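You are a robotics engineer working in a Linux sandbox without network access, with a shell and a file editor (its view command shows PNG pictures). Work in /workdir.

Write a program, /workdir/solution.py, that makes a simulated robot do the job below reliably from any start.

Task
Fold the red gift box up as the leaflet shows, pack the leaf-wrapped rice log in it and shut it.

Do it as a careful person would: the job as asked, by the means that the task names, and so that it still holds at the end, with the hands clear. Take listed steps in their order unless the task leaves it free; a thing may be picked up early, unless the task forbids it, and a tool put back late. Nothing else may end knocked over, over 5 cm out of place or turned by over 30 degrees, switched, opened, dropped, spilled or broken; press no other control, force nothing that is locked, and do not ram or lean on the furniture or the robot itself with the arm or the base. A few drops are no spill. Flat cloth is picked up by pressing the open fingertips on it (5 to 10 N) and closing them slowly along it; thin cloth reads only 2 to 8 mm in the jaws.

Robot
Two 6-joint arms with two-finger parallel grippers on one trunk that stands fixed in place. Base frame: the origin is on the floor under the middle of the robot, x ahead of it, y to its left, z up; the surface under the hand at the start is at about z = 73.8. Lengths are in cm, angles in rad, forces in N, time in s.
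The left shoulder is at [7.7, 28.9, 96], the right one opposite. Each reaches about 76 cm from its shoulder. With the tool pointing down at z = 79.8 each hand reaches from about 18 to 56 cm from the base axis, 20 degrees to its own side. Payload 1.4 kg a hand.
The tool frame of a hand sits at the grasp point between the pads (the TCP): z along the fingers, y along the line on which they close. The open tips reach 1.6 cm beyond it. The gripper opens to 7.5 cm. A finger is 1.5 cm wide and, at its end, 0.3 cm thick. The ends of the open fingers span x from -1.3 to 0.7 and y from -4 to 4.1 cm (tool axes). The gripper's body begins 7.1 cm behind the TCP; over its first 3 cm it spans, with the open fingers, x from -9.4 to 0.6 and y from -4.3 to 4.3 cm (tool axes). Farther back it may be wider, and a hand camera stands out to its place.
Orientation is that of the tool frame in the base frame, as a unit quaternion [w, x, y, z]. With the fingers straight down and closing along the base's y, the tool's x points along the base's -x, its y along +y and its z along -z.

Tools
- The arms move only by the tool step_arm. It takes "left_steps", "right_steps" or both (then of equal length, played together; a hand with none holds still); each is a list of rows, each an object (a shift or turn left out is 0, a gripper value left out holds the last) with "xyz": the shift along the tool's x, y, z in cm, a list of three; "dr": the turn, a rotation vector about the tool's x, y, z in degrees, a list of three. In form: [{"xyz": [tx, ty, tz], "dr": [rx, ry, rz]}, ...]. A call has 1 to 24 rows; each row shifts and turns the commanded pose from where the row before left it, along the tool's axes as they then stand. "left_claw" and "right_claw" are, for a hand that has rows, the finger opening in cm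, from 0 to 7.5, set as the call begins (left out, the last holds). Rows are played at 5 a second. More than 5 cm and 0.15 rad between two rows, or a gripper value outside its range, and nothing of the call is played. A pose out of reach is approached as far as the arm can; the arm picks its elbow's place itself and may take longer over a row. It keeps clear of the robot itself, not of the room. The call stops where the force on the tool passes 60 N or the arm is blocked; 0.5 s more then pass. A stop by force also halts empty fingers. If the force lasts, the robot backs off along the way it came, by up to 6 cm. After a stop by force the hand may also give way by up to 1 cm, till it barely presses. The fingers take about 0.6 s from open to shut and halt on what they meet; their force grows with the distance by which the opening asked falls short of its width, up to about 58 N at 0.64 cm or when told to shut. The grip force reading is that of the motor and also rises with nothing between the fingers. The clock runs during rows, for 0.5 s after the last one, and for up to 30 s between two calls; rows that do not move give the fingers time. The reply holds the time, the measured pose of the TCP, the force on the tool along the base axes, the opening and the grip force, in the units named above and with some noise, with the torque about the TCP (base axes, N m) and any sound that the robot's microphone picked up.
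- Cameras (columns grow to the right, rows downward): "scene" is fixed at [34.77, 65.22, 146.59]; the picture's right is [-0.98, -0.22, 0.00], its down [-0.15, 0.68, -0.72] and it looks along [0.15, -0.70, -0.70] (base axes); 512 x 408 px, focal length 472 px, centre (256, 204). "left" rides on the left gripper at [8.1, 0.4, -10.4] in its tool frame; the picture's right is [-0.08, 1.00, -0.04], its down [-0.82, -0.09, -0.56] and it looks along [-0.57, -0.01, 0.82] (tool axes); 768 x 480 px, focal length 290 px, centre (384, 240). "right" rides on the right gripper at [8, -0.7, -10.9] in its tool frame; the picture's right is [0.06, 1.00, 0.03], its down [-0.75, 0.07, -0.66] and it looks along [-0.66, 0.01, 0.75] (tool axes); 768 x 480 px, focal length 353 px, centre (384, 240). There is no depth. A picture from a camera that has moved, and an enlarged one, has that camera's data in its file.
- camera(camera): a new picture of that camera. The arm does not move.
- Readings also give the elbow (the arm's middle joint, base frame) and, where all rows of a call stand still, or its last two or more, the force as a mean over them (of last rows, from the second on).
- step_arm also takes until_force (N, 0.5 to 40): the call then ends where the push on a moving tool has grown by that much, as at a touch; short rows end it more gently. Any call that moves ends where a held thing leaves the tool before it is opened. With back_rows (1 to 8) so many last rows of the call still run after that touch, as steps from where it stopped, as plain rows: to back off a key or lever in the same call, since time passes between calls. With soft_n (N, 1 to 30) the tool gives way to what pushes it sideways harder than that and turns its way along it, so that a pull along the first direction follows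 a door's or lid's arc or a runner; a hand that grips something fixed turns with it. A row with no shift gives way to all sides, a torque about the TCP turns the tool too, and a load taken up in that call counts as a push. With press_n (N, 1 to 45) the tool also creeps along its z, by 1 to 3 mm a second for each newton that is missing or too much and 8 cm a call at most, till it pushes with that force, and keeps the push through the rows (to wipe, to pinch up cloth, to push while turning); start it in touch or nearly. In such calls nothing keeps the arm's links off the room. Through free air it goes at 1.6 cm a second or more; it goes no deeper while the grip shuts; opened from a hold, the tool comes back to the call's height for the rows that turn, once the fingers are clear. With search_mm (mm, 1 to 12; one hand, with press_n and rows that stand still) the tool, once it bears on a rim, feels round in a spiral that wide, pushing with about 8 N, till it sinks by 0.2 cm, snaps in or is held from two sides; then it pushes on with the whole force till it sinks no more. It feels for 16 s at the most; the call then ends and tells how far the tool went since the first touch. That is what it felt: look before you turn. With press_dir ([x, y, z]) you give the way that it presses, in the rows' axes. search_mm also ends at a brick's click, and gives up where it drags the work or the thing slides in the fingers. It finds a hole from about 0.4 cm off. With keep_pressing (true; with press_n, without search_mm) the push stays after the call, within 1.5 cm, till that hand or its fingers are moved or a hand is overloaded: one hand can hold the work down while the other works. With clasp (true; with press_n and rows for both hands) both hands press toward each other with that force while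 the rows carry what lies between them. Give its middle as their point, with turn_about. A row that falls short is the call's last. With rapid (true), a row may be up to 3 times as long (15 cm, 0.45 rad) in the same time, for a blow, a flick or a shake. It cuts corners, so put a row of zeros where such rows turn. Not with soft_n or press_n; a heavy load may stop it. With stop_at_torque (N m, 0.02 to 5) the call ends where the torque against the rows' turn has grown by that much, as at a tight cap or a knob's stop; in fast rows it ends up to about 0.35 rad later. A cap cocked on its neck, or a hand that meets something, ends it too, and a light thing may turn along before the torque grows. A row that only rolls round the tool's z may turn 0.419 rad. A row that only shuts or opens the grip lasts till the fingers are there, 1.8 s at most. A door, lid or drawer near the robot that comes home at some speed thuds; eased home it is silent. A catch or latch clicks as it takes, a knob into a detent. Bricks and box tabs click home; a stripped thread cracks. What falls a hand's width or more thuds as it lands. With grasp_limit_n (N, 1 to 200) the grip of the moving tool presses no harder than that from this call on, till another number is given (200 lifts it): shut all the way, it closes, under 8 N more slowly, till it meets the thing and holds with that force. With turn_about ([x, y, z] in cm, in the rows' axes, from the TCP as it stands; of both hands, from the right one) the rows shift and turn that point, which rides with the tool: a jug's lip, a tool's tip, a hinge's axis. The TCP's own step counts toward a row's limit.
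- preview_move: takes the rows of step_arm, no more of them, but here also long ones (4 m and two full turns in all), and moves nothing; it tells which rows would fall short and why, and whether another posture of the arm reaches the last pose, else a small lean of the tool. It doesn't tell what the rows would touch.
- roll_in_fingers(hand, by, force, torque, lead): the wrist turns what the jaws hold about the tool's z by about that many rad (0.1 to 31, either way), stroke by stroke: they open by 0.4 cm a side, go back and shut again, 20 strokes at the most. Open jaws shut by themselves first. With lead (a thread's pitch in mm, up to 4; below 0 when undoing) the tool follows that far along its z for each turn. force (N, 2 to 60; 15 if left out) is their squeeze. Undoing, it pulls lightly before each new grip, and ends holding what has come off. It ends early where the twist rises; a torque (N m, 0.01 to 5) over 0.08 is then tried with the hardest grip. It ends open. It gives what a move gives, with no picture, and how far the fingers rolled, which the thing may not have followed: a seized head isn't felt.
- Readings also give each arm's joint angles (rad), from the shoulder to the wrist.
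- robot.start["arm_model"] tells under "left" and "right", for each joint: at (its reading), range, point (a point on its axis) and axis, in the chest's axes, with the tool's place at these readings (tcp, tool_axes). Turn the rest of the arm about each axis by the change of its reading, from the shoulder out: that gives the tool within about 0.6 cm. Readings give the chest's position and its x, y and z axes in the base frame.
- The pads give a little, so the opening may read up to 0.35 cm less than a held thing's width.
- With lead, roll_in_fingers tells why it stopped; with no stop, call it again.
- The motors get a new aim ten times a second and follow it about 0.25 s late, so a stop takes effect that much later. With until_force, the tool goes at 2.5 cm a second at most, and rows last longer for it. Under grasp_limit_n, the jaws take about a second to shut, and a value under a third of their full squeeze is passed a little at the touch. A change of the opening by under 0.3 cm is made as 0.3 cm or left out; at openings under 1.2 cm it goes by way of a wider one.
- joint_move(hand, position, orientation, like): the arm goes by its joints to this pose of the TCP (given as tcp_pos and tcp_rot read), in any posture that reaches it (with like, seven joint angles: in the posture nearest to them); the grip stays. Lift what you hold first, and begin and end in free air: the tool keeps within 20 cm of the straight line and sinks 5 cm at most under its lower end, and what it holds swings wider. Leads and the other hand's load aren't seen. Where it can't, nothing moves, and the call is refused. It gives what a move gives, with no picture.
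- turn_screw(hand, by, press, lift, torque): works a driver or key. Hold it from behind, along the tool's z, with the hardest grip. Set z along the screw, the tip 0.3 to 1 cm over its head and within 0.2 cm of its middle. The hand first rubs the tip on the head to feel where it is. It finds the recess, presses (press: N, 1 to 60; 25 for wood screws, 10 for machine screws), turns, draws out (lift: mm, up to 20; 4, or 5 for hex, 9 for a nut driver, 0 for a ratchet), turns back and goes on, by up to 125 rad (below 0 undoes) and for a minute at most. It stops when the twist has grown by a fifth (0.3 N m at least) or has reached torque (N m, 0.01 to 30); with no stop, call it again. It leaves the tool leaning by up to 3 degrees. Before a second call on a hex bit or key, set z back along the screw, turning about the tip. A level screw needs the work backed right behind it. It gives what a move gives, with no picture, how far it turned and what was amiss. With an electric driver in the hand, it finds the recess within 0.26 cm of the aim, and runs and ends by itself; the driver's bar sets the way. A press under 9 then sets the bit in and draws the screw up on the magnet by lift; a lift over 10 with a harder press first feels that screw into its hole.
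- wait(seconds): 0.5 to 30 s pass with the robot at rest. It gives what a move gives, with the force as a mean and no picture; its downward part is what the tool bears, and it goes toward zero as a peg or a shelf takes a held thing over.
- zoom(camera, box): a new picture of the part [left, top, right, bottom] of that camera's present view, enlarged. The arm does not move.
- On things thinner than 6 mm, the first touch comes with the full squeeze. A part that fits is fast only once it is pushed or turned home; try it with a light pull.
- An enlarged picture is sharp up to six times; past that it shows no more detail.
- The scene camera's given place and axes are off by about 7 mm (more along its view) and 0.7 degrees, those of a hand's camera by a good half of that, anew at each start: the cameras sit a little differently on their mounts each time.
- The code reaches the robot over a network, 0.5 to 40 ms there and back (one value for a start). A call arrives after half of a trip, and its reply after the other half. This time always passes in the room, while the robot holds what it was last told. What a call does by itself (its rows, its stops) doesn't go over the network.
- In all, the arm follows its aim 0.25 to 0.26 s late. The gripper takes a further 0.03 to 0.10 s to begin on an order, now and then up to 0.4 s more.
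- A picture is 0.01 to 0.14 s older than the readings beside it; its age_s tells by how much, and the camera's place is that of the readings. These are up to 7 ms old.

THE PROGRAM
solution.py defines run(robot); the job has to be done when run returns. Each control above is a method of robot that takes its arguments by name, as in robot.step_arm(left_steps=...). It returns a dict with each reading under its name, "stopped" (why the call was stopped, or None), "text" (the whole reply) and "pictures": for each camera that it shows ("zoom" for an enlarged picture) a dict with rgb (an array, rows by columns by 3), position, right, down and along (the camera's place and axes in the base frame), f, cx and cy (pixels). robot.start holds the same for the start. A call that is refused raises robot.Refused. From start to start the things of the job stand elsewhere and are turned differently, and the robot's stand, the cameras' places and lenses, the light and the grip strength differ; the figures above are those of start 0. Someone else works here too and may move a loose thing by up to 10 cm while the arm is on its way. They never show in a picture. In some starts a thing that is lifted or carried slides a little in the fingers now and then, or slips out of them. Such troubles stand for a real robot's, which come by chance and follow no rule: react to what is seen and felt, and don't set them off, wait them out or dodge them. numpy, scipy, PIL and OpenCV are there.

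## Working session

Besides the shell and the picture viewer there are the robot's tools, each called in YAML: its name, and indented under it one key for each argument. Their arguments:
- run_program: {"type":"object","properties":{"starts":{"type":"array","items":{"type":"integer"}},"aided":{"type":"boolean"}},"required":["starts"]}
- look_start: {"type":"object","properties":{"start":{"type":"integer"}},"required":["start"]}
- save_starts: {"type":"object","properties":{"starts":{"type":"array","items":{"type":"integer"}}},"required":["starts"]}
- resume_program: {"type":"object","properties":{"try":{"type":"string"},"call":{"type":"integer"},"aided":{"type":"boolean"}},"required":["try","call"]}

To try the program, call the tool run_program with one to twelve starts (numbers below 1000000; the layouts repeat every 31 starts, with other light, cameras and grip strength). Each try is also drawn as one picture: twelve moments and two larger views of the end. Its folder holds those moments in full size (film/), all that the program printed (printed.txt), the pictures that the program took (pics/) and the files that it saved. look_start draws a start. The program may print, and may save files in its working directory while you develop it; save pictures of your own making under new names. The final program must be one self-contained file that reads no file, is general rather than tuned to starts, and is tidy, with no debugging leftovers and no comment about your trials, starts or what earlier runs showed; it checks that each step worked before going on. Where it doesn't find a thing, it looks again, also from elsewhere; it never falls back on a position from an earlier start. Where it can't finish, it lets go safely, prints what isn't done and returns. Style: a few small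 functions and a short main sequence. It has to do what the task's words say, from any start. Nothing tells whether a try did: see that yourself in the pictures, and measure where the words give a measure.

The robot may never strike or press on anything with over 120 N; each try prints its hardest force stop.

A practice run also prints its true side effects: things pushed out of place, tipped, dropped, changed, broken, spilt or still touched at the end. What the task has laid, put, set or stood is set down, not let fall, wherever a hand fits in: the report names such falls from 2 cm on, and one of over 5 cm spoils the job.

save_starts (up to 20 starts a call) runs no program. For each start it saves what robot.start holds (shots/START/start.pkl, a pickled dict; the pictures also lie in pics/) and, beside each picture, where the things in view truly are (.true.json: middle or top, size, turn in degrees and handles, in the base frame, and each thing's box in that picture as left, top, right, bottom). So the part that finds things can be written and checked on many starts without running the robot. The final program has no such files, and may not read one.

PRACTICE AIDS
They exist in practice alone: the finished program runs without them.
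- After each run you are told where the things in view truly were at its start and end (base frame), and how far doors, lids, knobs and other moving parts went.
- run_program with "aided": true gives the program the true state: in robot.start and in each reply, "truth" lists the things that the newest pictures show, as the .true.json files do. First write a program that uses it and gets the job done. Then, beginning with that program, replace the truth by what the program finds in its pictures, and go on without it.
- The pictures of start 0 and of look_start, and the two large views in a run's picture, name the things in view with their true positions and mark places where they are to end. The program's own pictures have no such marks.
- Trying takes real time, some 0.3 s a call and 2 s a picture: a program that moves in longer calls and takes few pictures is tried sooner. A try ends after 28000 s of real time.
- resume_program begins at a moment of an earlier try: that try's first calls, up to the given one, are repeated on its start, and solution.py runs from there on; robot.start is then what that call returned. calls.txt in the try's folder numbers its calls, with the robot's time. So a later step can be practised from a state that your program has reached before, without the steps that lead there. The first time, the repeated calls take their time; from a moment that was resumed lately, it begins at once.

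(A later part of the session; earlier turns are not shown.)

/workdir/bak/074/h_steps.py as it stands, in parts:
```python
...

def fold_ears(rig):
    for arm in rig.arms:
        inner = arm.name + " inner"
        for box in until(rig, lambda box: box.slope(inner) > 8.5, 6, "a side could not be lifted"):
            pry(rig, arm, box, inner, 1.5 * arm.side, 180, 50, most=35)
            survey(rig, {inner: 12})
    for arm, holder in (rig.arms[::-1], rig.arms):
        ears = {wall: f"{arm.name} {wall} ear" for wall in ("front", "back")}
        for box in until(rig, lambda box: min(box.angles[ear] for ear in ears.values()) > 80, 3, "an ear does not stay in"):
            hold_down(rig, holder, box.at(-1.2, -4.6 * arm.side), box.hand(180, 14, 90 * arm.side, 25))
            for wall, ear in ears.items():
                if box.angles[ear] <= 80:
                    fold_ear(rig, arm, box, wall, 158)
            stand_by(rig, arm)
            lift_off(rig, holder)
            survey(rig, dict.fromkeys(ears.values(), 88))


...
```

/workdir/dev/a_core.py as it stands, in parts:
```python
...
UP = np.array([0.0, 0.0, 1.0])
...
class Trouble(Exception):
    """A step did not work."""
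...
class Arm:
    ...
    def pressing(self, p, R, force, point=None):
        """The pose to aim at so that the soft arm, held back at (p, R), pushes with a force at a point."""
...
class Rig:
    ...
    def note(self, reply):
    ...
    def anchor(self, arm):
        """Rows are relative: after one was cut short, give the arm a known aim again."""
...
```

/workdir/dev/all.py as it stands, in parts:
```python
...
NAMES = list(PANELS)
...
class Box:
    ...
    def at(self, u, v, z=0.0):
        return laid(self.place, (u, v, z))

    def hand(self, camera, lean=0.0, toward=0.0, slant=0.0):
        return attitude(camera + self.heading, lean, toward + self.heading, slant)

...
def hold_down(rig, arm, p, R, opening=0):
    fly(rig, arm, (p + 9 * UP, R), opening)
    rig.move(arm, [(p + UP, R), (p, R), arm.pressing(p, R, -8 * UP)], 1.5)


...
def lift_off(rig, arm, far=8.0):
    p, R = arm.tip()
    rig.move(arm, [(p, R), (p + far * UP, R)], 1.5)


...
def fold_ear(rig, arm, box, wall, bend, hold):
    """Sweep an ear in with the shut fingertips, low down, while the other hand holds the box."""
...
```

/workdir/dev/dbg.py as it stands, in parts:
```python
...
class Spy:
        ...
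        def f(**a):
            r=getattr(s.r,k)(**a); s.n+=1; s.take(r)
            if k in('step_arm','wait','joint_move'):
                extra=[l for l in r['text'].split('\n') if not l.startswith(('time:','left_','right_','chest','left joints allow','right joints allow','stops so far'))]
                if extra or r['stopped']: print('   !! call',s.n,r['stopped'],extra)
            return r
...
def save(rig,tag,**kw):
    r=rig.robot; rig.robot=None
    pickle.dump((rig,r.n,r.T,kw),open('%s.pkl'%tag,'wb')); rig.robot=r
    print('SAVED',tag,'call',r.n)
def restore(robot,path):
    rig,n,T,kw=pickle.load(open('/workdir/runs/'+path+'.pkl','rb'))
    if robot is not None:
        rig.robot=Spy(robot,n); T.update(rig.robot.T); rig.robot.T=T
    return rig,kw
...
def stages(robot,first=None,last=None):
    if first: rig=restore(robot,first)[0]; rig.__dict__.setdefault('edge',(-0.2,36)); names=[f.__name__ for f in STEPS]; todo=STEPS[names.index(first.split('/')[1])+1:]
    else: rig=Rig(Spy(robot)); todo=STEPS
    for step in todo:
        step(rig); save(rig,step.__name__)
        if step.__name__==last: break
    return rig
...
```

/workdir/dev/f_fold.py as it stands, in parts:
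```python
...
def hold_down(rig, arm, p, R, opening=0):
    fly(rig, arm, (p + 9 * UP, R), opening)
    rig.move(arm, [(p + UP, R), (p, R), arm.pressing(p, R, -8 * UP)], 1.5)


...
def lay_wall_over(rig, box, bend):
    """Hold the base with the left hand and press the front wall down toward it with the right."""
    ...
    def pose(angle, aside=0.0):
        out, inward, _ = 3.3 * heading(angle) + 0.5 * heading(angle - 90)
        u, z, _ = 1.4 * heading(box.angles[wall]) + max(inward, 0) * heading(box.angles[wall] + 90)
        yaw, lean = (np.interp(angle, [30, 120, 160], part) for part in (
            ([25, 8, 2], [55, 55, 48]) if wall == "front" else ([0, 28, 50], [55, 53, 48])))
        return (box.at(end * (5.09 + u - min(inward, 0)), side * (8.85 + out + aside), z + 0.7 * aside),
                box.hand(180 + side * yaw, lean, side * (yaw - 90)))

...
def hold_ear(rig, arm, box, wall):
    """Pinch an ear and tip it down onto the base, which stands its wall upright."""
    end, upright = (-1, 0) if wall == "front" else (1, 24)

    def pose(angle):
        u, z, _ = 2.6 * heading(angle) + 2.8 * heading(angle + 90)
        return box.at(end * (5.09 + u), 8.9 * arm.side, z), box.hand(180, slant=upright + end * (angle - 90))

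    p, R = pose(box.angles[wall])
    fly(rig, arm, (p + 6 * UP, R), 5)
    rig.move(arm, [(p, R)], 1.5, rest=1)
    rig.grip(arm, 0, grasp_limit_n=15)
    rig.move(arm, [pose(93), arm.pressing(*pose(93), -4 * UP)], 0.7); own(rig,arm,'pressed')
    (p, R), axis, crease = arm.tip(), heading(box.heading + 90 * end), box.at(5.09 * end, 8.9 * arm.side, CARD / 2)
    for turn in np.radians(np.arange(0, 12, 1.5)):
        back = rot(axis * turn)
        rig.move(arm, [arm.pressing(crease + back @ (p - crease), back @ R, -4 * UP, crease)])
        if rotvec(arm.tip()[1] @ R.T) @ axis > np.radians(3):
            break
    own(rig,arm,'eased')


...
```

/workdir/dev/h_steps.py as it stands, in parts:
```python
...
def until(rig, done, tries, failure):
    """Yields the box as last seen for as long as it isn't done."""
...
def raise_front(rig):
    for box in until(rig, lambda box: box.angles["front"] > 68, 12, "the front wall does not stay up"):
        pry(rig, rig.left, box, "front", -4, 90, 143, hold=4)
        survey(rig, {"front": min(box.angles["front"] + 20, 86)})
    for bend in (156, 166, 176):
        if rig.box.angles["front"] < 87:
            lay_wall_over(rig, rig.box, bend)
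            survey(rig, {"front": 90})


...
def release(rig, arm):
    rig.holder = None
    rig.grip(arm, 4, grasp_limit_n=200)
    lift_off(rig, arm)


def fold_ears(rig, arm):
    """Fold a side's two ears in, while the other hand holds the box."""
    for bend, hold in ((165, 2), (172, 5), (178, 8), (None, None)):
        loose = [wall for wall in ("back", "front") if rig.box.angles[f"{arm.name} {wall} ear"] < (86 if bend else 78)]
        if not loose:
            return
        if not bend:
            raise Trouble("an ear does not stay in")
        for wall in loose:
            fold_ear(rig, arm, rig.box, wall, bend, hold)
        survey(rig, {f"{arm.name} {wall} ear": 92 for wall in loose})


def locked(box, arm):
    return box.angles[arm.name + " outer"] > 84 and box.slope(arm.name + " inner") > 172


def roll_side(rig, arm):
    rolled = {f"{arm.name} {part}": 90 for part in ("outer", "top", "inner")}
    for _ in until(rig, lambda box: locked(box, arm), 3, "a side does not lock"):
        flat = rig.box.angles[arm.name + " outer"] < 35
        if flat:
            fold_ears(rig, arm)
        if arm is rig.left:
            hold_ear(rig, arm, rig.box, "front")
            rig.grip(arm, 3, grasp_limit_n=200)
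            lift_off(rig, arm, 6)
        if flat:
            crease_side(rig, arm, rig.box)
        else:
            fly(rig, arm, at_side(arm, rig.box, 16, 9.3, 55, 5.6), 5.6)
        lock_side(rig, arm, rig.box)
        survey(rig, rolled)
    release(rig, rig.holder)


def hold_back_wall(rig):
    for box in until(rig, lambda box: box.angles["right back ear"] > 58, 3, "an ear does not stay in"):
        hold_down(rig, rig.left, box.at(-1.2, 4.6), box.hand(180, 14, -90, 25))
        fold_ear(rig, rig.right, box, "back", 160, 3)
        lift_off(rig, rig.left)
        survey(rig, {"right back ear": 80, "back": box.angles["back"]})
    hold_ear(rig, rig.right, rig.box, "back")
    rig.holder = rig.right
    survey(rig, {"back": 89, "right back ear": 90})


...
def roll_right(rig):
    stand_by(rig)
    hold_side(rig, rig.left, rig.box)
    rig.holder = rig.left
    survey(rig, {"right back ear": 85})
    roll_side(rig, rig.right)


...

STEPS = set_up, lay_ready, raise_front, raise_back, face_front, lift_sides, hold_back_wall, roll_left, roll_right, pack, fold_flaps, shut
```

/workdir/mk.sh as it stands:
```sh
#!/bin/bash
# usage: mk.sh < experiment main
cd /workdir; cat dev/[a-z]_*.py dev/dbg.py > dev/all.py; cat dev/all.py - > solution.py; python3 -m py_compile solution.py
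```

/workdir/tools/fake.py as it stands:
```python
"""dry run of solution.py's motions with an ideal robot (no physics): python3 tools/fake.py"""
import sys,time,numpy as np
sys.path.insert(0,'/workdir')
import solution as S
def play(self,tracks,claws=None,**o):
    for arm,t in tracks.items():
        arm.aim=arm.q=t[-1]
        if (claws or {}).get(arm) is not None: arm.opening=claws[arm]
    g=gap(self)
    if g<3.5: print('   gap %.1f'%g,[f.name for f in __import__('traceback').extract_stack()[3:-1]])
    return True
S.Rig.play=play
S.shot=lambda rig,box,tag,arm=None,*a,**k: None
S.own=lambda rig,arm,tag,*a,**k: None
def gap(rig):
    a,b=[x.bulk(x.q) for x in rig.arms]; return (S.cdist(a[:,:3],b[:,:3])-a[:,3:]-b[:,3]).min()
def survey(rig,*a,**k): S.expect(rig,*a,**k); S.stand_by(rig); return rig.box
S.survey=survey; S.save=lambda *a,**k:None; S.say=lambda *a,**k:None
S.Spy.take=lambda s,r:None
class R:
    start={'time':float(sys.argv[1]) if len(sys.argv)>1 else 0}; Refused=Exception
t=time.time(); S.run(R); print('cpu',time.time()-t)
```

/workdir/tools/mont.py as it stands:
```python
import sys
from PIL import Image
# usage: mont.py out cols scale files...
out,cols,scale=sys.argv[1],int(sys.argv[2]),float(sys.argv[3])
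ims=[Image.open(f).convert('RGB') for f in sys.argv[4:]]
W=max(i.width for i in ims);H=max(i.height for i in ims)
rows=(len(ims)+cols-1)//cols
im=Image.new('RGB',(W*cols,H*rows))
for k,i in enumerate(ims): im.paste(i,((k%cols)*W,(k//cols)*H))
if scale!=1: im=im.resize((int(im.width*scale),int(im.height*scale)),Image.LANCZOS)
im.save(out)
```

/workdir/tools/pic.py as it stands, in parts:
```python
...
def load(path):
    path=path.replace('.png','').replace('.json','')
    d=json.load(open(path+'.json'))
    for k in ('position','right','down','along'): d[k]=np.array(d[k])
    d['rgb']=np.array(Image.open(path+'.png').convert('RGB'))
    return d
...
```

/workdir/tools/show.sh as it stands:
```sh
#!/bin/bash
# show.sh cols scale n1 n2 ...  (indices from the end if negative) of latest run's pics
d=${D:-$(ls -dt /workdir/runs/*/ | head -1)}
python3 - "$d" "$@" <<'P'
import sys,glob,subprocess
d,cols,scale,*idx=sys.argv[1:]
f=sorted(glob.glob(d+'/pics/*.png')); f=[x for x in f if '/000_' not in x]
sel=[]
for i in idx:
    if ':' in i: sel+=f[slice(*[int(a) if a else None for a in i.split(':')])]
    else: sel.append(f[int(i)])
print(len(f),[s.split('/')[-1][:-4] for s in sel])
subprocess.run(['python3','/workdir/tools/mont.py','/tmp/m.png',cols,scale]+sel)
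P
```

resume_program:
  try: "075_start7"
  call: 169
  aided: true

```text
start 7: the program ran to its end; ended at 678 s after 176 calls; force stops 0; side effects: none; picture: runs/078_start7/film.png
truly, at the start (base frame, cm): red gift box middle [57.2, 23.4, 75.1], turned 79.0 degrees; leaf-wrapped rice log middle [67.1, -1.6, 77.2], turned 101.0 degrees; red gift box inside top [56.8, 23.4, 75.2], turned 79.0 degrees; glass with sweet milk middle [45.4, -50.0, 79.2], turned -34.0 degrees; red gift box tuck flap middle [34.3, 27.9, 75.1], turned to 0.0 degrees (shut 90.0, open 0.0); red gift box left lid wing middle [39.5, 16.3, 75.1], turned to -0.0 degrees (shut 90.0, open 0.0); red gift box lid middle [41.7, 26.5, 75.1], turned to -0.0 degrees (shut 90.0, open 0.0); red gift box back wall middle [49.4, 24.9, 75.1], turned to -0.0 degrees (shut 90.0, open 0.0); filter chamber middle [53.3, -37.3, 77.7], turned -35.0 degrees; red gift box left back ear middle [47.4, 14.0, 75.1], turned to -0.0 degrees (shut 90.0, open 0.0); red gift box right lid wing middle [43.6, 36.6, 75.1], turned to -0.0 degrees (shut 90.0, open 0.0); red gift box right back ear middle [51.7, 35.7, 75.1], turned to -0.0 degrees (shut 90.0, open 0.0); red gift box left outer wall middle [54.8, 11.6, 75.1], turned to 0.0 degrees (shut 90.0, open 0.0); red gift box left wall top middle [54.2, 8.6, 75.1], turned to -0.0 degrees (shut 90.0, open 0.0); red gift box left inner wall middle [53.6, 5.7, 75.1], turned to -0.0 degrees (shut 90.0, open 0.0); red gift box right outer wall middle [59.5, 35.1, 75.1], turned to -0.0 degrees (shut 90.0, open 0.0)
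truly, at the end (base frame, cm): red gift box middle [44.2, 2.9, 75.1], turned -88.0 degrees; leaf-wrapped rice log middle [65.0, -17.6, 77.2], turned 131.0 degrees; red gift box inside top [44.6, 2.9, 75.2], turned -88.0 degrees; red gift box left front ear middle [38.3, 13.7, 77.7], turned to -8.2 degrees (shut 90.0, open 0.0); red gift box left inner wall middle [43.6, 20.9, 75.6], turned to 11.3 degrees (shut 90.0, open 0.0); red gift box left wall top middle [43.7, 17.9, 75.1], turned to -1.3 degrees (shut 90.0, open 0.0); red gift box right front ear middle [39.0, -8.3, 77.7], turned to -8.2 degrees (shut 90.0, open 0.0); red gift box right inner wall middle [44.8, -15.1, 75.5], turned to 10.7 degrees (shut 90.0, open 0.0); red gift box left outer wall middle [43.8, 14.8, 75.1], turned to 0.4 degrees (shut 90.0, open 0.0); red gift box right wall top middle [44.7, -12.1, 75.1], turned to -1.4 degrees (shut 90.0, open 0.0); red gift box left back ear middle [50.1, 14.2, 77.4], turned to -1.2 degrees (shut 90.0, open 0.0); red gift box front wall middle [38.9, 2.7, 77.9], turned to 87.1 degrees (shut 90.0, open 0.0); red gift box right outer wall middle [44.6, -9.1, 75.1], turned to 0.1 degrees (shut 90.0, open 0.0); red gift box left lid wing middle [54.6, 13.6, 84.2], turned to 0.5 degrees (shut 90.0, open 0.0); filter chamber middle [53.3, -37.3, 77.7], turned -35.0 degrees; glass with sweet milk middle [45.4, -50.0, 79.2], turned -34.0 degrees
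truly, parts that move: red gift box tuck flap turns from 90 (shut) to 0 (open) degrees: 0 at the start, 0 to 47.8 on the way, 10.6 at the end; red gift box left lid wing turns from 90 (shut) to 0 (open) degrees: -0 at the start, -0 to 0.5 on the way, 0.5 at the end; red gift box lid turns from 90 (shut) to 0 (open) degrees: -0 at the start, -33.9 to 6.5 on the way, -11.4 at the end; red gift box back wall turns from 90 (shut) to 0 (open) degrees: -0 at the start, -0.1 to 145.4 on the way, 63.5 at the end; red gift box left back ear turns from 90 (shut) to 0 (open) degrees: -0 at the start, -9.9 to 0.3 on the way, -1.2 at the end; red gift box right lid wing turns from 90 (shut) to 0 (open) degrees: -0 at the start, -0.1 to 0.1 on the way, -0.1 at the end; red gift box right back ear turns from 90 (shut) to 0 (open) degrees: -0 at the start, -9.9 to 162.9 on the way, 92.2 at the end; red gift box left outer wall turns from 90 (shut) to 0 (open) degrees: 0 at the start, -1 to 0.4 on the way, 0.4 at the end
```

```bash
cd /workdir && cat > tools/log.sh <<'E'
#!/bin/bash
# log.sh [run prefix]
for d in $( [ -n "$1" ] && ls -d /workdir/runs/$1*/ || ls -dt /workdir/runs/*/ | head -1); do echo "== $d"; sed 's/tip \[[^]]*\] aim \[[^]]*\]//; s/, 7[0-9]\.[0-9]\]/]/; s/  */ /g' $d/log.txt | cut -c1-200; grep -A12 Traceback $d/printed.txt; done
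E
chmod +x tools/log.sh; tools/log.sh
```

```text
== /workdir/runs/078_start7/
#174 survey [44.85 7.21] 95.0 box [45.2, 7.1] 95 t0 F=82
#180 over 156 F [-0. -3. 6.] box [45.2, 7.1] 95 t0 F=143 eFL=-11 eFR=-11
#187 survey [44.89 7.23] 95.1 box [45.2, 7.1] 95 t0 F=85
#193 over 166 F [-3. -4. 7.] box [45.2, 7.1] 95 t0 F=147 eFL=-21 eFR=-21
#200 survey [44.87 7.2 ] 95.1 box [45.2, 7.1] 95 t0 F=87 eFL=-8 eFR=-8?
SAVED raise_front call 200
 pry tuck 0 60 |6.57 -0.85 t-0.6 F23 g11 |2.94 -0.54 t39.5 F5 g0 |0.24 2.07 t23.3 F-1 g0 
#212 survey [44.76 7.47] 95.0 box [45.1, 7.4] 95 t0 
 pry tuck 1 60 |6.45 -0.75 t-0.6 F24 g4 |3.30 -0.46 t39.9 F3 g0 |0.00 2.24 t23.4 F1 g44 
#224 survey [44.69 7.78] 95.1 box [45.0, 7.7] 96 t0 tuck=4
 pry tuck 4 60 |6.75 -0.79 t-0.6 F24 g5 |3.09 0.02 t40.2 F5 g0 |0.90 1.89 t23.4 F-2 g0 
#236 survey [44.92 7.32] 96.2 box [45.3, 7.4] 97 t0 tuck=9
 pry tuck 9 60 |5.82 -0.53 t-1.1 F8 g3 |4.50 -0.11 t41.5 F10 g6 |4.44 0.41 t24.1 F3 g3 
#247 survey [45.02 7.07] 96.3 box [45.4, 7.0] 97 t0 tuck=20
#255 up F [-1. 2. -5.] box [45.3, 7.3] 98 t0 B=75 lid=6 tuck=9
#258 off F [5. 1. 0.] box [45.3, 7.4] 98 t0 B=35 tuck=18
#268 98 push 3.8 far 8.09 a 99 [45.02 7.07 1.68] box [45.6, 4.7] 97 t0 F=86 B=74 lid=2 tuck=3
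#270 110 push 3.4 far 8.09 a 113 [45.02 7.07 1.68] box [45.7, 4.2] 97 t0 B=85 tuck=2
#272 122 push 5.7 far 8.09 a 102 [45.23 5.11 1.68] box [45.7, 4.2] 97 t0 B=94
#274 134 push 5.3 far 8.09 a 138 [45.36 3.99 1.68] box [45.8, 4.1] 98 t0 B=136 lid=-34
#276 148 push 5.4 far 8.09 a 147 [45.38 3.75 1.68] box [45.8, 4.0] 97 t0 B=143 lid=-29 eBL=-6 eBR=-6
#278 148 push 5.3 far 8.09 a 149 [45.42 3.46 1.68] box [45.9, 3.9] 97 t0 B=145 lid=-31 eBL=-9 eBR=-9
#286 survey [45.49 4.09] 96.9 box [45.8, 4.0] 97 t0 B=82 lid=-10 tuck=11
SAVED raise_back call 286
#296 survey [43.39 3.39] 0.3 box [44.0, 3.2] 1 t0 F=87 B=78? lid=-11?
SAVED face_front call 296
 pry left inner 0 50 |6.48 -0.57 t-0.6 F23 g7 |4.95 -0.46 t33.8 F8 g0 |3.03 0.87 t22.2 F-3 g0 
#308 survey [43.44 3.28] 0.4 box [44.1, 3.1] 1 t0 B=77? tL=-2 iL=2
 pry left inner 1 50 |6.33 -0.42 t-0.6 F22 g8 |5.25 -0.12 t34.5 F10 g4 |3.93 0.87 t22.8 F-2 g0 
#320 survey [43.72 2.52] 1.6 box [44.4, 2.4] 2 t0 iL=11
 pry right inner 0 50 |7.08 -1.07 t-1.1 F24 g4 |5.10 0.20 t35.5 F10 g7 |3.72 0.73 t23.0 F2 g0 
#332 survey [43.59 3.03] 1.4 box [44.2, 2.9] 2 t0 B=71? iR=11
SAVED lift_sides call 332
#338 ear [-0.65 0.29 -0.27] F [-1. 0. -0.] box [44.2, 2.9] 2 t0 B=64 eBR=163
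#345 survey [43.6 3.06] 1.4 box [44.2, 2.9] 2 t0 eBR=92?
TROUBLE the right hand cannot reach [47.6 -5.8 9.6] [('run', 1537), ('hold_back_wall', 1391), ('hold_ear', 1113), ('fly', 783)]
```

```bash
cd /workdir && python3 - <<'E'
s=open('dev/f_fold.py').read()
s=s.replace('''    end, upright = (-1, 0) if wall == "front" else (1, 24)
''','''    end, upright = (-1, 0) if wall == "front" else (1, max(24, 100 - box.angles[wall]))
    last = min(93, 134 - upright)
''').replace("[pose(93), arm.pressing(*pose(93), -4 * UP)]","[pose(last), arm.pressing(*pose(last), -4 * UP)]")
s=s.replace("arm.pressing(p, R, -8 * UP)], 1.5)","arm.pressing(p, R, -11 * UP)], 1.5)")
open('dev/f_fold.py','w').write(s)
s=open('dev/h_steps.py').read()
s=s.replace('''    for bend in (156, 166, 176):
        if rig.box.angles["front"] < 87:
            lay_wall_over(rig, rig.box, bend)
            survey(rig, {"front": 90})
''','''    if rig.box.angles["front"] < 87:
        lay_wall_over(rig, rig.box, 166)
        survey(rig, {"front": 88, "left front ear": -6, "right front ear": -6})
''')
s=s.replace('''    hold_ear(rig, rig.right, rig.box, "back")
    rig.holder = rig.right
    survey(rig, {"back": 89, "right back ear": 90})
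''','''    for box in until(rig, lambda box: rig.holder and box.angles["back"] > 85, 4, "the back wall could not be held upright"):
        if rig.holder:
            release(rig, rig.holder)
            box = survey(rig, {"back": 78})
        hold_ear(rig, rig.right, box, "back")
        rig.holder = rig.right
        survey(rig, {"back": 89, "right back ear": 90})
''')
open('dev/h_steps.py','w').write(s)
s=open('dev/dbg.py').read()
s+='''def midway(robot,state,n,first,last=None,holder=None):
    rig=restore(robot,state)[0]
    if 'fake' not in sys.argv[0]:
        rig.note(robot.start) if 'left_tcp_pos' in robot.start else rig.note(rig.robot.wait(seconds=0.5))
        rig.robot.n+=n-pickle.load(open('/workdir/runs/'+state+'.pkl','rb'))[1]
        for arm in rig.arms: rig.anchor(arm)
    survey(rig); names=[f.__name__ for f in STEPS]
    for step in STEPS[names.index(first):]:
        step(rig); save(rig,step.__name__)
        if step.__name__==last: break
'''
open('dev/dbg.py','w').write(s)
E
cat > /tmp/main.py <<'E'
@guarded
def run(robot): stages(robot,'078_start7/lift_sides')
E
./mk.sh < /tmp/main.py; python3 tools/fake.py 2>&1 | grep -v pry.*F1 | uniq -c| cut -c1-150
```

```text
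      1 Traceback (most recent call last):
      1   File "/workdir/tools/fake.py", line 22, in <module>
      1     t=time.time(); S.run(R); print('cpu',time.time()-t)
      1                    ~~~~~^^^
      1   File "/workdir/solution.py", line 1497, in run
      1     try: f(robot)
      1          ~^^^^^^^
      1   File "/workdir/solution.py", line 1547, in run
      1     def run(robot): stages(robot,'078_start7/lift_sides')
      1                     ~~~~~~^^^^^^^^^^^^^^^^^^^^^^^^^^^^^^^
      1   File "/workdir/solution.py", line 1527, in stages
      1     step(rig); save(rig,step.__name__)
      1     ~~~~^^^^^
      1   File "/workdir/solution.py", line 1413, in pack
      1     pack_log(rig, survey(rig))
      1     ~~~~~~~~^^^^^^^^^^^^^^^^^^
      1   File "/workdir/solution.py", line 1170, in pack_log
      1     arm, (p, R) = pick_log(rig, lambda log: [(rig.right, plan_carry(rig.right, log, [box.place + [0, 0, np.pi / 2]], (0,)))])
      1                   ~~~~~~~~^^^^^^^^^^^^^^^^^^^^^^^^^^^^^^^^^^^^^^^^^^^^^^^^^^^^^^^^^^^^^^^^^^^^^^^^^^^^^^^^^^^^^^^^^^^^^^^^^^^
      1   File "/workdir/solution.py", line 845, in pick_log
      1     log = spot_log(rig)
      1   File "/workdir/solution.py", line 835, in spot_log
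      1     views = [rig.overview()] + [rig.look(arm) for arm in rig.arms if attempt]
      1              ~~~~~~~~~~~~^^
      1   File "/workdir/solution.py", line 275, in overview
      1     view = View(self.robot.camera(camera="scene")["pictures"]["scene"])
      1                 ~~~~~~~~~~~~~~~~~^^^^^^^^^^^^^^^^
      1   File "/workdir/solution.py", line 1450, in f
      1     r=getattr(s.r,k)(**a); s.n+=1; s.take(r)
      1       ~~~~~~~^^^^^^^
      1 AttributeError: type object 'R' has no attribute 'camera'
```

resume_program:
  try: "078_start7"
  call: 332
  aided: true

```text
start 7: the program ran to its end; ended at 782 s after 65 calls; force stops 0; side effects: gift box right back ear is still touched; gift box right dust is still touched; picture: runs/079_start7/film.png
truly, at the start (base frame, cm): red gift box middle [57.2, 23.4, 75.1], turned 79.0 degrees; leaf-wrapped rice log middle [67.1, -1.6, 77.2], turned 101.0 degrees; red gift box inside top [56.8, 23.4, 75.2], turned 79.0 degrees; glass with sweet milk middle [45.4, -50.0, 79.2], turned -34.0 degrees; red gift box tuck flap middle [34.3, 27.9, 75.1], turned to 0.0 degrees (shut 90.0, open 0.0); red gift box left lid wing middle [39.5, 16.3, 75.1], turned to -0.0 degrees (shut 90.0, open 0.0); red gift box lid middle [41.7, 26.5, 75.1], turned to -0.0 degrees (shut 90.0, open 0.0); red gift box back wall middle [49.4, 24.9, 75.1], turned to -0.0 degrees (shut 90.0, open 0.0); filter chamber middle [53.3, -37.3, 77.7], turned -35.0 degrees; red gift box left back ear middle [47.4, 14.0, 75.1], turned to -0.0 degrees (shut 90.0, open 0.0); red gift box right lid wing middle [43.6, 36.6, 75.1], turned to -0.0 degrees (shut 90.0, open 0.0); red gift box right back ear middle [51.7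, 35.7, 75.1], turned to -0.0 degrees (shut 90.0, open 0.0); red gift box left outer wall middle [54.8, 11.6, 75.1], turned to 0.0 degrees (shut 90.0, open 0.0); red gift box left wall top middle [54.2, 8.6, 75.1], turned to -0.0 degrees (shut 90.0, open 0.0); red gift box left inner wall middle [53.6, 5.7, 75.1], turned to -0.0 degrees (shut 90.0, open 0.0); red gift box right outer wall middle [59.5, 35.1, 75.1], turned to -0.0 degrees (shut 90.0, open 0.0)
truly, at the end (base frame, cm): red gift box middle [48.2, 2.8, 75.1], turned -115.0 degrees; leaf-wrapped rice log middle [64.9, -17.7, 77.2], turned 131.0 degrees; red gift box inside top [48.6, 2.6, 75.2], turned -115.0 degrees; red gift box right back ear middle [46.7, -7.3, 77.7], turned to 65.3 degrees (shut 90.0, open 0.0); red gift box right outer wall middle [43.1, -8.0, 75.1], turned to 0.3 degrees (shut 90.0, open 0.0); red gift box right wall top middle [41.7, -10.8, 75.1], turned to -0.1 degrees (shut 90.0, open 0.0); red gift box right front ear middle [38.4, -4.8, 77.7], turned to -8.2 degrees (shut 90.0, open 0.0); red gift box right inner wall middle [40.5, -13.4, 75.6], turned to 10.8 degrees (shut 90.0, open 0.0); red gift box right lid wing middle [49.4, -9.3, 85.6], turned to -2.0 degrees (shut 90.0, open 0.0); red gift box back wall middle [52.7, 0.6, 78.0], turned to 92.1 degrees (shut 90.0, open 0.0); red gift box front wall middle [43.5, 5.0, 77.9], turned to 87.4 degrees (shut 90.0, open 0.0); red gift box lid middle [53.8, 0.1, 85.6], turned to -17.9 degrees (shut 90.0, open 0.0); red gift box left back ear middle [54.4, 9.2, 77.7], turned to 100.9 degrees (shut 90.0, open 0.0); red gift box tuck flap middle [55.2, -0.6, 92.9], turned to 10.6 degrees (shut 90.0, open 0.0); red gift box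 left front ear middle [48.6, 14.8, 77.8], turned to 10.3 degrees (shut 90.0, open 0.0); red gift box left outer wall middle [53.3, 13.6, 75.1], turned to -1.0 degrees (shut 90.0, open 0.0)
truly, parts that move: red gift box tuck flap turns from 90 (shut) to 0 (open) degrees: 0 at the start, 0 to 47.8 on the way, 10.6 at the end; red gift box left lid wing turns from 90 (shut) to 0 (open) degrees: -0 at the start, -0 to 3.4 on the way, 1.3 at the end; red gift box lid turns from 90 (shut) to 0 (open) degrees: -0 at the start, -33.9 to 6.5 on the way, -17.9 at the end; red gift box back wall turns from 90 (shut) to 0 (open) degrees: -0 at the start, -0.1 to 145.4 on the way, 92.1 at the end; red gift box left back ear turns from 90 (shut) to 0 (open) degrees: -0 at the start, -9.9 to 172 on the way, 100.9 at the end; red gift box right lid wing turns from 90 (shut) to 0 (open) degrees: -0 at the start, -2 to 0.1 on the way, -2 at the end; red gift box right back ear turns from 90 (shut) to 0 (open) degrees: -0 at the start, -9.9 to 162 on the way, 65.3 at the end; red gift box left outer wall turns from 90 (shut) to 0 (open) degrees: 0 at the start, -9.6 to 0.4 on the way, -1 at the end
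```

```bash
cd /workdir; tools/log.sh
```

```text
== /workdir/runs/079_start7/
#338 ear [-0.71 0.23 -0.45] F [ 1. 0. -1.] box [44.2, 2.9] 2 t0 F=87 B=62 lid=-11 tuck=11? eFL=-8 eFR=-8 eBR=162 iL=11? iR=11
#345 survey [43.61 3.08] 1.4 box [44.2, 2.9] 2 t0 eBR=92?
#350 pressed F [-0. -0. 5.] box [43.8, 2.9] -1 t0 B=92 lid=-12 eBR=87
#354 eased F [-6. -5. 5.] box [43.7, 2.9] -1 t0 B=89
#357 survey [43.21 2.91] -1.9 box [43.7, 2.9] -1 t0 
SAVED hold_back_wall call 357
#361 ear [-0.05 -1.71 0.86] F [-2. 5. -3.] box [42.3, -0.1] 13 t1 B=90 eBL=22 eBR=104 wL=3
#366 ear [ 0.48 -0.79 -0.11] F [2. 5. 0.] box [43.0, 0.3] 7 t0 eBL=64 eBR=99 wL=2?
#371 survey [42.34 0.47] 6.6 box [43.1, 0.4] 7 t0 eBL=36 eBR=98
#376 ear [-0.78 -0.18 -0.78] F [-2. 0. -1.] box [43.4, 0.7] 5 t0 eBL=172 eBR=96
#382 ear [-0.38 -1.37 -0.17] F [1. 8. 5.] box [45.1, 1.3] -5 t2 F=113 eFL=23 eBL=101 eBR=87 oL=-8 tL=6 oR=2
#387 survey [44.94 2.12] -10.1 box [45.6, 2.0] -10 t0 F=87 B=91 eFL=10 eBR=82
#392 ear [-0.5 -0.88 -0.6 ] F [0. 5. 3.] box [48.3, 2.7] -26 t1 F=106 B=92 lid=-18 eFL=20 eBR=65 oL=-5 tL=4 wR=-2
#397 survey [47.56 2.81] -26.0 box [48.2, 2.8] -25 t0 F=87 eFL=10
TROUBLE an ear does not stay in [('run', 1547), ('stages', 1527), ('roll_left', 1401), ('roll_side', 1371), ('fold_ears', 1356)]
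```

```bash
cd /workdir && ls runs/079_start7/pics | grep png | tail -22 | tr '\n' ' '; tools/show.sh 3 0.55 -17 -15 -14 -13 -9 -8
```

```text
394_left.png 395_right.png 396_zoom.png 401_right.png 405_right.png 406_left.png 407_right.png 408_zoom.png 413_left.png 418_left.png 421_left.png 422_right.png 423_zoom.png 428_left.png 435_left.png 438_left.png 439_right.png 440_zoom.png 445_left.png 449_left.png 450_right.png 451_zoom.png 24 ['406_left', '408_zoom', '413_left', '418_left', '428_left', '435_left']
```

View /tmp/m.png

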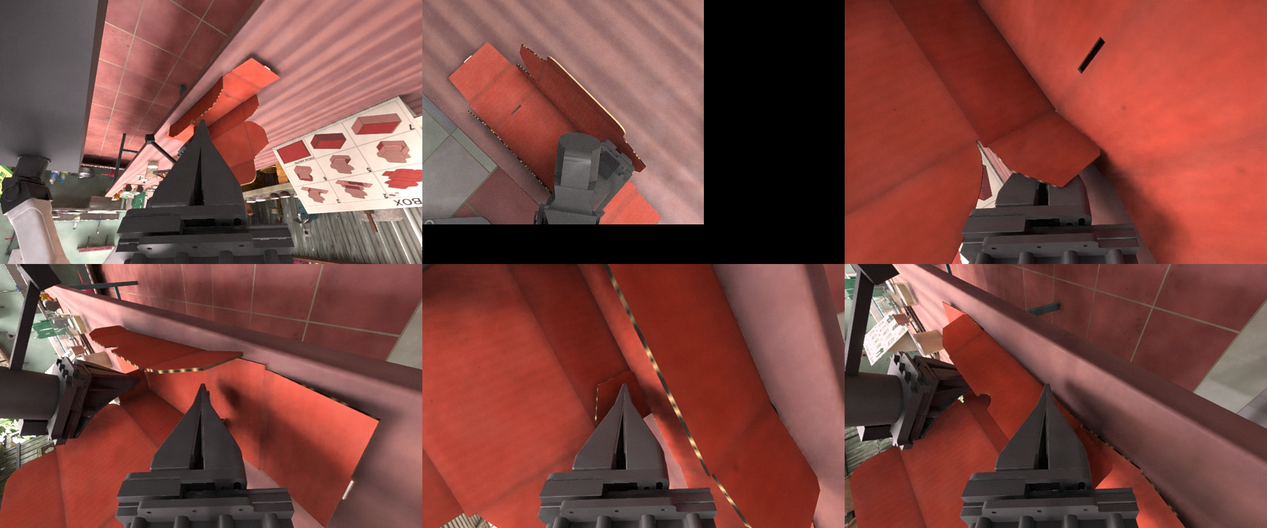

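```bash
cd /workdir && python3 - <<'E'
s=open('dev/h_steps.py').read()
a=s.index('def fold_ears'); b=s.index('def locked')
s=s[:a]+'''def fold_ears(rig):
    for (arm, holder), (bend, hold) in itertools.product((rig.arms[::-1], rig.arms), ((162, 3), (172, 5), (178, 8))):
        box = rig.box
        loose = [wall for wall in ("back", "front") if box.angles[f"{arm.name} {wall} ear"] < 86]
        if loose:
            hold_down(rig, holder, box.at(-1.2, -4.6 * arm.side), box.hand(180, 14, 90 * arm.side, 25))
            for wall in loose:
                fold_ear(rig, arm, box, wall, bend, hold)
            lift_off(rig, holder)
            survey(rig, {f"{arm.name} {wall} ear": 92 for wall in loose})
    if min(rig.box.angles[name] for name in NAMES if name.endswith("ear")) < 78:
        raise Trouble("an ear does not stay in")


'''+s[b:]
s=s.replace('''        flat = rig.box.angles[arm.name + " outer"] < 35
        if flat:
            fold_ears(rig, arm)
''','').replace("        if flat:\n",'        if rig.box.angles[arm.name + " outer"] < 35:\n')
a=s.index('    for box in until(rig, lambda box: box.angles["right back ear"] > 58'); b=s.index('    for box in until(rig, lambda box: rig.holder and')
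s=s[:a]+s[b:]
s=s.replace('survey(rig, {"right back ear": 85})','survey(rig)').replace("lift_sides, hold_back_wall","lift_sides, fold_ears, hold_back_wall")
open('dev/h_steps.py','w').write(s)
E
sed -i 's/^S.survey=survey;/S.survey=survey; S.pack_log=lambda *a:None;/' tools/fake.py
./mk.sh < /tmp/main.py; python3 tools/fake.py 2>&1 | grep -v pry.*F1 | uniq -c| cut -c1-150
```

```text
      1 cpu 0.859943151473999
```

resume_program:
  try: "078_start7"
  call: 332
  aided: true

```text
start 7: the program ran to its end; ended at 1022 s after 273 calls; force stops 0; side effects: none; picture: runs/080_start7/film.png
truly, at the start (base frame, cm): red gift box middle [57.2, 23.4, 75.1], turned 79.0 degrees; leaf-wrapped rice log middle [67.1, -1.6, 77.2], turned 101.0 degrees; red gift box inside top [56.8, 23.4, 75.2], turned 79.0 degrees; glass with sweet milk middle [45.4, -50.0, 79.2], turned -34.0 degrees; red gift box tuck flap middle [34.3, 27.9, 75.1], turned to 0.0 degrees (shut 90.0, open 0.0); red gift box left lid wing middle [39.5, 16.3, 75.1], turned to -0.0 degrees (shut 90.0, open 0.0); red gift box lid middle [41.7, 26.5, 75.1], turned to -0.0 degrees (shut 90.0, open 0.0); red gift box back wall middle [49.4, 24.9, 75.1], turned to -0.0 degrees (shut 90.0, open 0.0); filter chamber middle [53.3, -37.3, 77.7], turned -35.0 degrees; red gift box left back ear middle [47.4, 14.0, 75.1], turned to -0.0 degrees (shut 90.0, open 0.0); red gift box right lid wing middle [43.6, 36.6, 75.1], turned to -0.0 degrees (shut 90.0, open 0.0); red gift box right back ear middle [51.7, 35.7, 75.1], turned to -0.0 degrees (shut 90.0, open 0.0); red gift box left outer wall middle [54.8, 11.6, 75.1], turned to 0.0 degrees (shut 90.0, open 0.0); red gift box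 left wall top middle [54.2, 8.6, 75.1], turned to -0.0 degrees (shut 90.0, open 0.0); red gift box left inner wall middle [53.6, 5.7, 75.1], turned to -0.0 degrees (shut 90.0, open 0.0); red gift box right outer wall middle [59.5, 35.1, 75.1], turned to -0.0 degrees (shut 90.0, open 0.0)
truly, at the end (base frame, cm): red gift box middle [43.1, 2.3, 75.0], turned -89.0 degrees; leaf-wrapped rice log middle [42.3, 1.9, 77.3], turned 179.0 degrees; red gift box left lid wing middle [44.2, 10.4, 83.6], turned to 95.7 degrees (shut 90.0, open 0.0); red gift box left wall top middle [43.0, 11.2, 80.8], turned to 82.9 degrees (shut 90.0, open 0.0); red gift box left front ear middle [39.9, 11.1, 77.9], turned to 89.4 degrees (shut 90.0, open 0.0); red gift box left outer wall middle [43.0, 11.4, 77.9], turned to 89.5 degrees (shut 90.0, open 0.0); red gift box tuck flap middle [40.8, 2.3, 87.9], turned to 74.8 degrees (shut 90.0, open 0.0); red gift box left inner wall middle [43.0, 10.9, 78.0], turned to 96.3 degrees (shut 90.0, open 0.0); red gift box right lid wing middle [44.3, -5.7, 83.6], turned to 95.2 degrees (shut 90.0, open 0.0); red gift box right wall top middle [43.2, -6.6, 80.8], turned to 83.8 degrees (shut 90.0, open 0.0); red gift box right front ear middle [40.1, -6.6, 77.9], turned to 89.4 degrees (shut 90.0, open 0.0); red gift box left back ear middle [46.2, 11.2, 78.0], turned to 89.5 degrees (shut 90.0, open 0.0); red gift box right outer wall middle [43.2, -6.8, 77.9], turned to 89.5 degrees (shut 90.0, open 0.0); red gift box right inner wall middle [43.2, -6.3, 78.0], turned to 95.4 degrees (shut 90.0, open 0.0); red gift box front wall middle [37.7, 2.2, 77.9], turned to 84.4 degrees (shut 90.0, open 0.0); red gift box lid middle [46.0, 2.3, 84.8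], turned to 42.6 degrees (shut 90.0, open 0.0)
truly, parts that move: red gift box tuck flap turns from 90 (shut) to 0 (open) degrees: 0 at the start, 0 to 134.1 on the way, 74.8 at the end; red gift box left lid wing turns from 90 (shut) to 0 (open) degrees: -0 at the start, -1.6 to 164.4 on the way, 95.7 at the end; red gift box lid turns from 90 (shut) to 0 (open) degrees: -0 at the start, -15.6 to 71.2 on the way, 42.6 at the end; red gift box back wall turns from 90 (shut) to 0 (open) degrees: -0 at the start, -0 to 92.2 on the way, 82.7 at the end; red gift box left back ear turns from 90 (shut) to 0 (open) degrees: -0 at the start, -1.2 to 161.2 on the way, 89.5 at the end; red gift box right lid wing turns from 90 (shut) to 0 (open) degrees: -0 at the start, -0.1 to 163.5 on the way, 95.2 at the end; red gift box right back ear turns from 90 (shut) to 0 (open) degrees: -0 at the start, -1.2 to 166.3 on the way, 89.5 at the end; red gift box left outer wall turns from 90 (shut) to 0 (open) degrees: 0 at the start, 0 to 90.5 on the way, 89.5 at the end
```

```bash
cd /workdir; tools/log.sh
```

```text
== /workdir/runs/080_start7/
#338 ear [-0.64 0.2 -0.34] F [ 0. 0. -1.] box [44.2, 2.9] 2 t0 F=87 B=65 lid=-11 tuck=11? eFL=-8 eFR=-8 eBR=166 iL=11? iR=11
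#343 ear [0.64 0.01 0.07] F [ 1. -0. 1.] box [44.2, 2.9] 2 t0 F=77 B=64 eFR=172 eBR=94
#350 survey [43.51 3.01] 1.3 box [44.2, 2.9] 2 t0 eFR=98
#356 ear [-0.74 -0.31 -0.56] F [-1. 1. -2.] box [44.2, 2.9] 2 t0 B=62 eBL=161
#361 ear [ 0.57 0.08 -0.1 ] F [ 2. 1. -0.] box [44.2, 2.9] 2 t0 F=63 lid=-12 eFL=172 eFR=96 eBL=91
#368 survey [43.5 2.91] 1.2 box [44.2, 2.9] 2 t0 F=70 eFL=98
SAVED fold_ears call 368
#373 pressed F [-5. -4. 6.] box [43.8, 2.6] 0 t0 B=92 eBR=88
#377 eased F [-1. -1. 4.] box [43.9, 2.6] 0 t0 B=89
#380 survey [43.37 2.58] -0.7 box [43.9, 2.6] 0 t0 
SAVED hold_back_wall call 380
#385 pressed F [-4. 3. 4.] box [43.9, 2.7] -1 t0 F=92 eFL=90
#389 eased F [ 3. -2. 4.] box [43.9, 2.7] -1 t0 F=90
#395 up F [1. 3. 2.] box [43.0, 2.0] 6 t0 F=88? lid=-15? eBR=94 oL=71 tL=7 iL=26
#397 (9.3, 7) F [-4. -0. 3.] box [42.9, 2.0] 6 t0 oL=83 tL=4 iL=20
#399 (8.5, 6.6) F [4. 2. 0.] box [42.9, 2.0] 6 t0 eBR=95 oL=90 tL=7 iL=19
#401 (7.6, 6.0) F [-4. 4. 3.] box [43.1, 1.5] 6 t0 eFL=92 tL=11 iL=21
#403 iron F [-1. 3. 8.] box [43.1, 1.4] 6 t0 eFL=97 eBL=95 tL=69 iL=22 wL=-2
#405 back F [-2. -1. 1.] box [43.1, 1.4] 6 t0 eBL=91 oL=50 tL=37 iL=17
#411 (4.8, 8) F [-0. 1. -4.] box [43.1, 1.4] 6 t0 B=90 oL=80 tL=51 iL=22
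#413 (4.2, 5.8) F [-2. -1. 1.] box [44.6, 1.9] -3 t0 eBR=87 oL=86 tL=65 iL=29
#415 (4.6, 4.2) F [-6. 2. 1.] box [44.6, 1.9] -3 t0 oL=90 tL=78 iL=32
#417 (5.5, 2.5) F [ 3. -2. 2.] box [44.6, 1.9] -3 t0 eFL=90 oL=89 tL=100 iL=38
#419 (6.4, 1.4) F [ 0. -1. 1.] box [44.6, 1.9] -3 t0 eBL=90 iL=52
#421 (7.4, 2) F [ 3. -2. -1.] box [44.4, 1.8] -2 t0 eFL=89 eBL=89 eBR=88 tL=94 iL=73
#423 shut 0.57 F [-2. -2. -3.] box [44.3, 1.9] -1 t1 B=91 eFL=90 eBL=90 oL=90 tL=72 iL=108
#425 slide 0.63 g5 F [ 2. -1. 7.] box [44.3, 2.0] -1 t0 tL=77 iL=103
#427 open 7.47 F [-1. 1. -3.] box [44.3, 2.0] -2 t0 tL=78 iL=102
#432 survey [43.73 2.14] -2.1 box [44.3, 2.0] -2 t0 iL=101
SAVED roll_left call 434
#442 survey [43.76 2.41] -2.0 box [44.3, 2.2] -2 t0 F=87 B=90 tuck=12 eFL=89 tL=83 iL=98
#446 up F [-3. -1. 1.] box [44.3, 2.2] -2 t0 eFL=90 eBR=89 oR=76 tR=7 iR=25
#448 (9.3, 7) F [ 2. -0. 3.] box [44.3, 2.2] -2 t0 oR=87 tR=4 iR=18
#450 (8.5, 6.6) F [ 3. -3. 1.] box [44.4, 2.3] -1 t0 eBR=94 oR=91 tR=8
#452 (7.6, 6.0) F [-3. -6. 5.] box [44.6, 2.7] 0 t0 eFR=100 eBR=104 tR=14 iR=19
#454 iron F [2. 1. 5.] box [44.6, 2.7] 0 t0 F=88 eFR=104 eBR=94 iL=97 oR=89 tR=82 iR=32
#456 back F [-2. 0. 2.] box [44.6, 2.7] 0 t0 eFR=92 eBR=93 oR=49 tR=44 iR=16
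#462 (4.8, 8) F [ 5. 0. -2.] box [44.6, 2.7] 0 t0 oR=86 tR=54 iR=18
#464 (4.2, 5.8) F [ 2. -0. -1.] box [44.6, 2.7] 0 t0 oR=90 tR=72 iR=23
#466 (4.6, 4.2) F [-8. -7. 1.] box [44.6, 2.7] 0 t0 tR=85 iR=28
#468 (5.5, 2.5) F [-9. -4. 2.] box [44.6, 2.7] 0 t0 tR=101 iR=38
#470 (6.4, 1.4) F [-4. -1. 0.] box [44.6, 2.7] 0 t0 eBR=92 iR=51
#472 (7.4, 2) F [3. 2. 0.] box [44.4, 2.7] -1 t0 eFR=90 eBR=89 oR=89 tR=94 iR=71
#474 shut 0.57 F [-1. 0. -0.] box [44.4, 2.6] -1 t0 eBR=90 oR=90 tR=74 iR=107
#476 slide 0.63 g5 F [-0. 0. 10.] box [44.3, 2.5] -1 t0 B=88 eFR=89 eBR=89 tR=84 iR=97
#478 open 7.50 F [-0. -0. -2.] box [44.3, 2.6] -1 t0 B=85 iR=96
#483 survey [43.72 2.77] -1.9 box [44.3, 2.6] -1 t0 lid=-16
SAVED roll_right call 485
#489 survey [42.82 2.59] 0.4 box [43.3, 2.3] 1 t0 F=87 B=83? lid=-15? eFL=89 eBL=89 iL=96
#498 over 4.38 F [-3. -2. -3.] box [43.3, 2.3] 1 t0 
#500 down 4.38 F [2. 1. 2.] box [43.2, 2.3] 1 t0 
#506 survey [42.77 2.5 ] -0.2 box [43.2, 2.3] 1 t0 F=84
SAVED pack call 506
#513 tuck F [ 1. -1. 4.] box [43.5, 2.2] 1 t0 B=91 lid=-2 tuck=98 eBL=90? eBR=90
#522 survey [43.08 2.36] -0.2 box [43.5, 2.3] 1 t0 lid=-9? tuck=54
#536 wing 1.08 F [-4. 0. 0.] box [43.1, 2.3] 1 t0 lid=-4 tuck=57 wL=164
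#545 survey [42.74 2.33] -0.0 box [43.1, 2.3] 1 t0 lid=-9? tuck=54 wL=96
#559 wing 1.05 F [-4. -2. 1.] box [43.1, 2.3] 1 t0 lid=-3 tuck=57 wR=164
#568 survey [42.75 2.47] -0.1 box [43.1, 2.3] 1 t0 lid=-9? tuck=54 wR=95
SAVED fold_flaps call 568
#571 [-8.7 54.4] 2.9 F [ 4. -1. -0.] box [43.1, 2.3] 1 t0 
#573 [-0.56 68.12] 3.1 F [2. 1. 1.] box [43.1, 2.3] 1 t0 tuck=62
#575 [ 7.58 81.84] 3.3 F [ 2. -1. 1.] box [43.1, 2.3] 1 t0 lid=8 tuck=79
#577 [15.72 95.56] 3.4 F [0. 2. 6.] box [43.1, 2.3] 1 t0 lid=17 tuck=87
#579 [ 23.86 109.28] 3.4 F [-2. 1. 3.] box [43.1, 2.3] 1 t0 lid=26 tuck=101
#581 [ 32. 123.] 3.3 F [-9. 3. 1.] box [43.1, 2.3] 1 t0 lid=28 tuck=118
#583 (44, 129) 3.1 F [ 4. -2. 2.] box [43.1, 2.3] 1 t0 lid=38 tuck=130
#585 (54, 129) 3.1 F [ 3. -0. 2.] box [43.1, 2.3] 1 t0 lid=46 tuck=132
#587 (60, 129) 3.1 F [-2. 0. 4.] box [43.1, 2.3] 1 t0 lid=54 tuck=134
#589 (65, 125) 3.3 F [-0. 1. 3.] box [43.1, 2.3] 1 t0 lid=57 tuck=131
#591 69 F [-5. 3. 2.] box [43.1, 2.3] 1 t0 lid=59 tuck=124
#593 74 F [-6. 4. 3.] box [43.1, 2.3] 1 t0 lid=56 tuck=120
#595 83 F [ 1. -0. 9.] box [43.1, 2.3] 1 t0 lid=54 tuck=117
#597 90 F [ 4. 3. 13.] box [43.1, 2.3] 1 t0 B=90 lid=60 tuck=113 iR=95
#600 pressed F [-2. 2. 13.] box [43.1, 2.3] 1 t0 B=82 lid=71 tuck=111
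#605 survey [42.51 2.48] -0.2 box [43.1, 2.3] 1 t0 B=83? lid=43? tuck=75
TROUBLE the lid does not stay shut [('run', 1540), ('stages', 1520), ('shut', 1425), ('until', 1283)]
```

```bash
cd /workdir; tools/show.sh 3 0.55 -9 -8 -7 -6 -5 -4
```

```text
97 ['647_left', '649_left', '651_left', '653_left', '655_left', '659_zoom']
```

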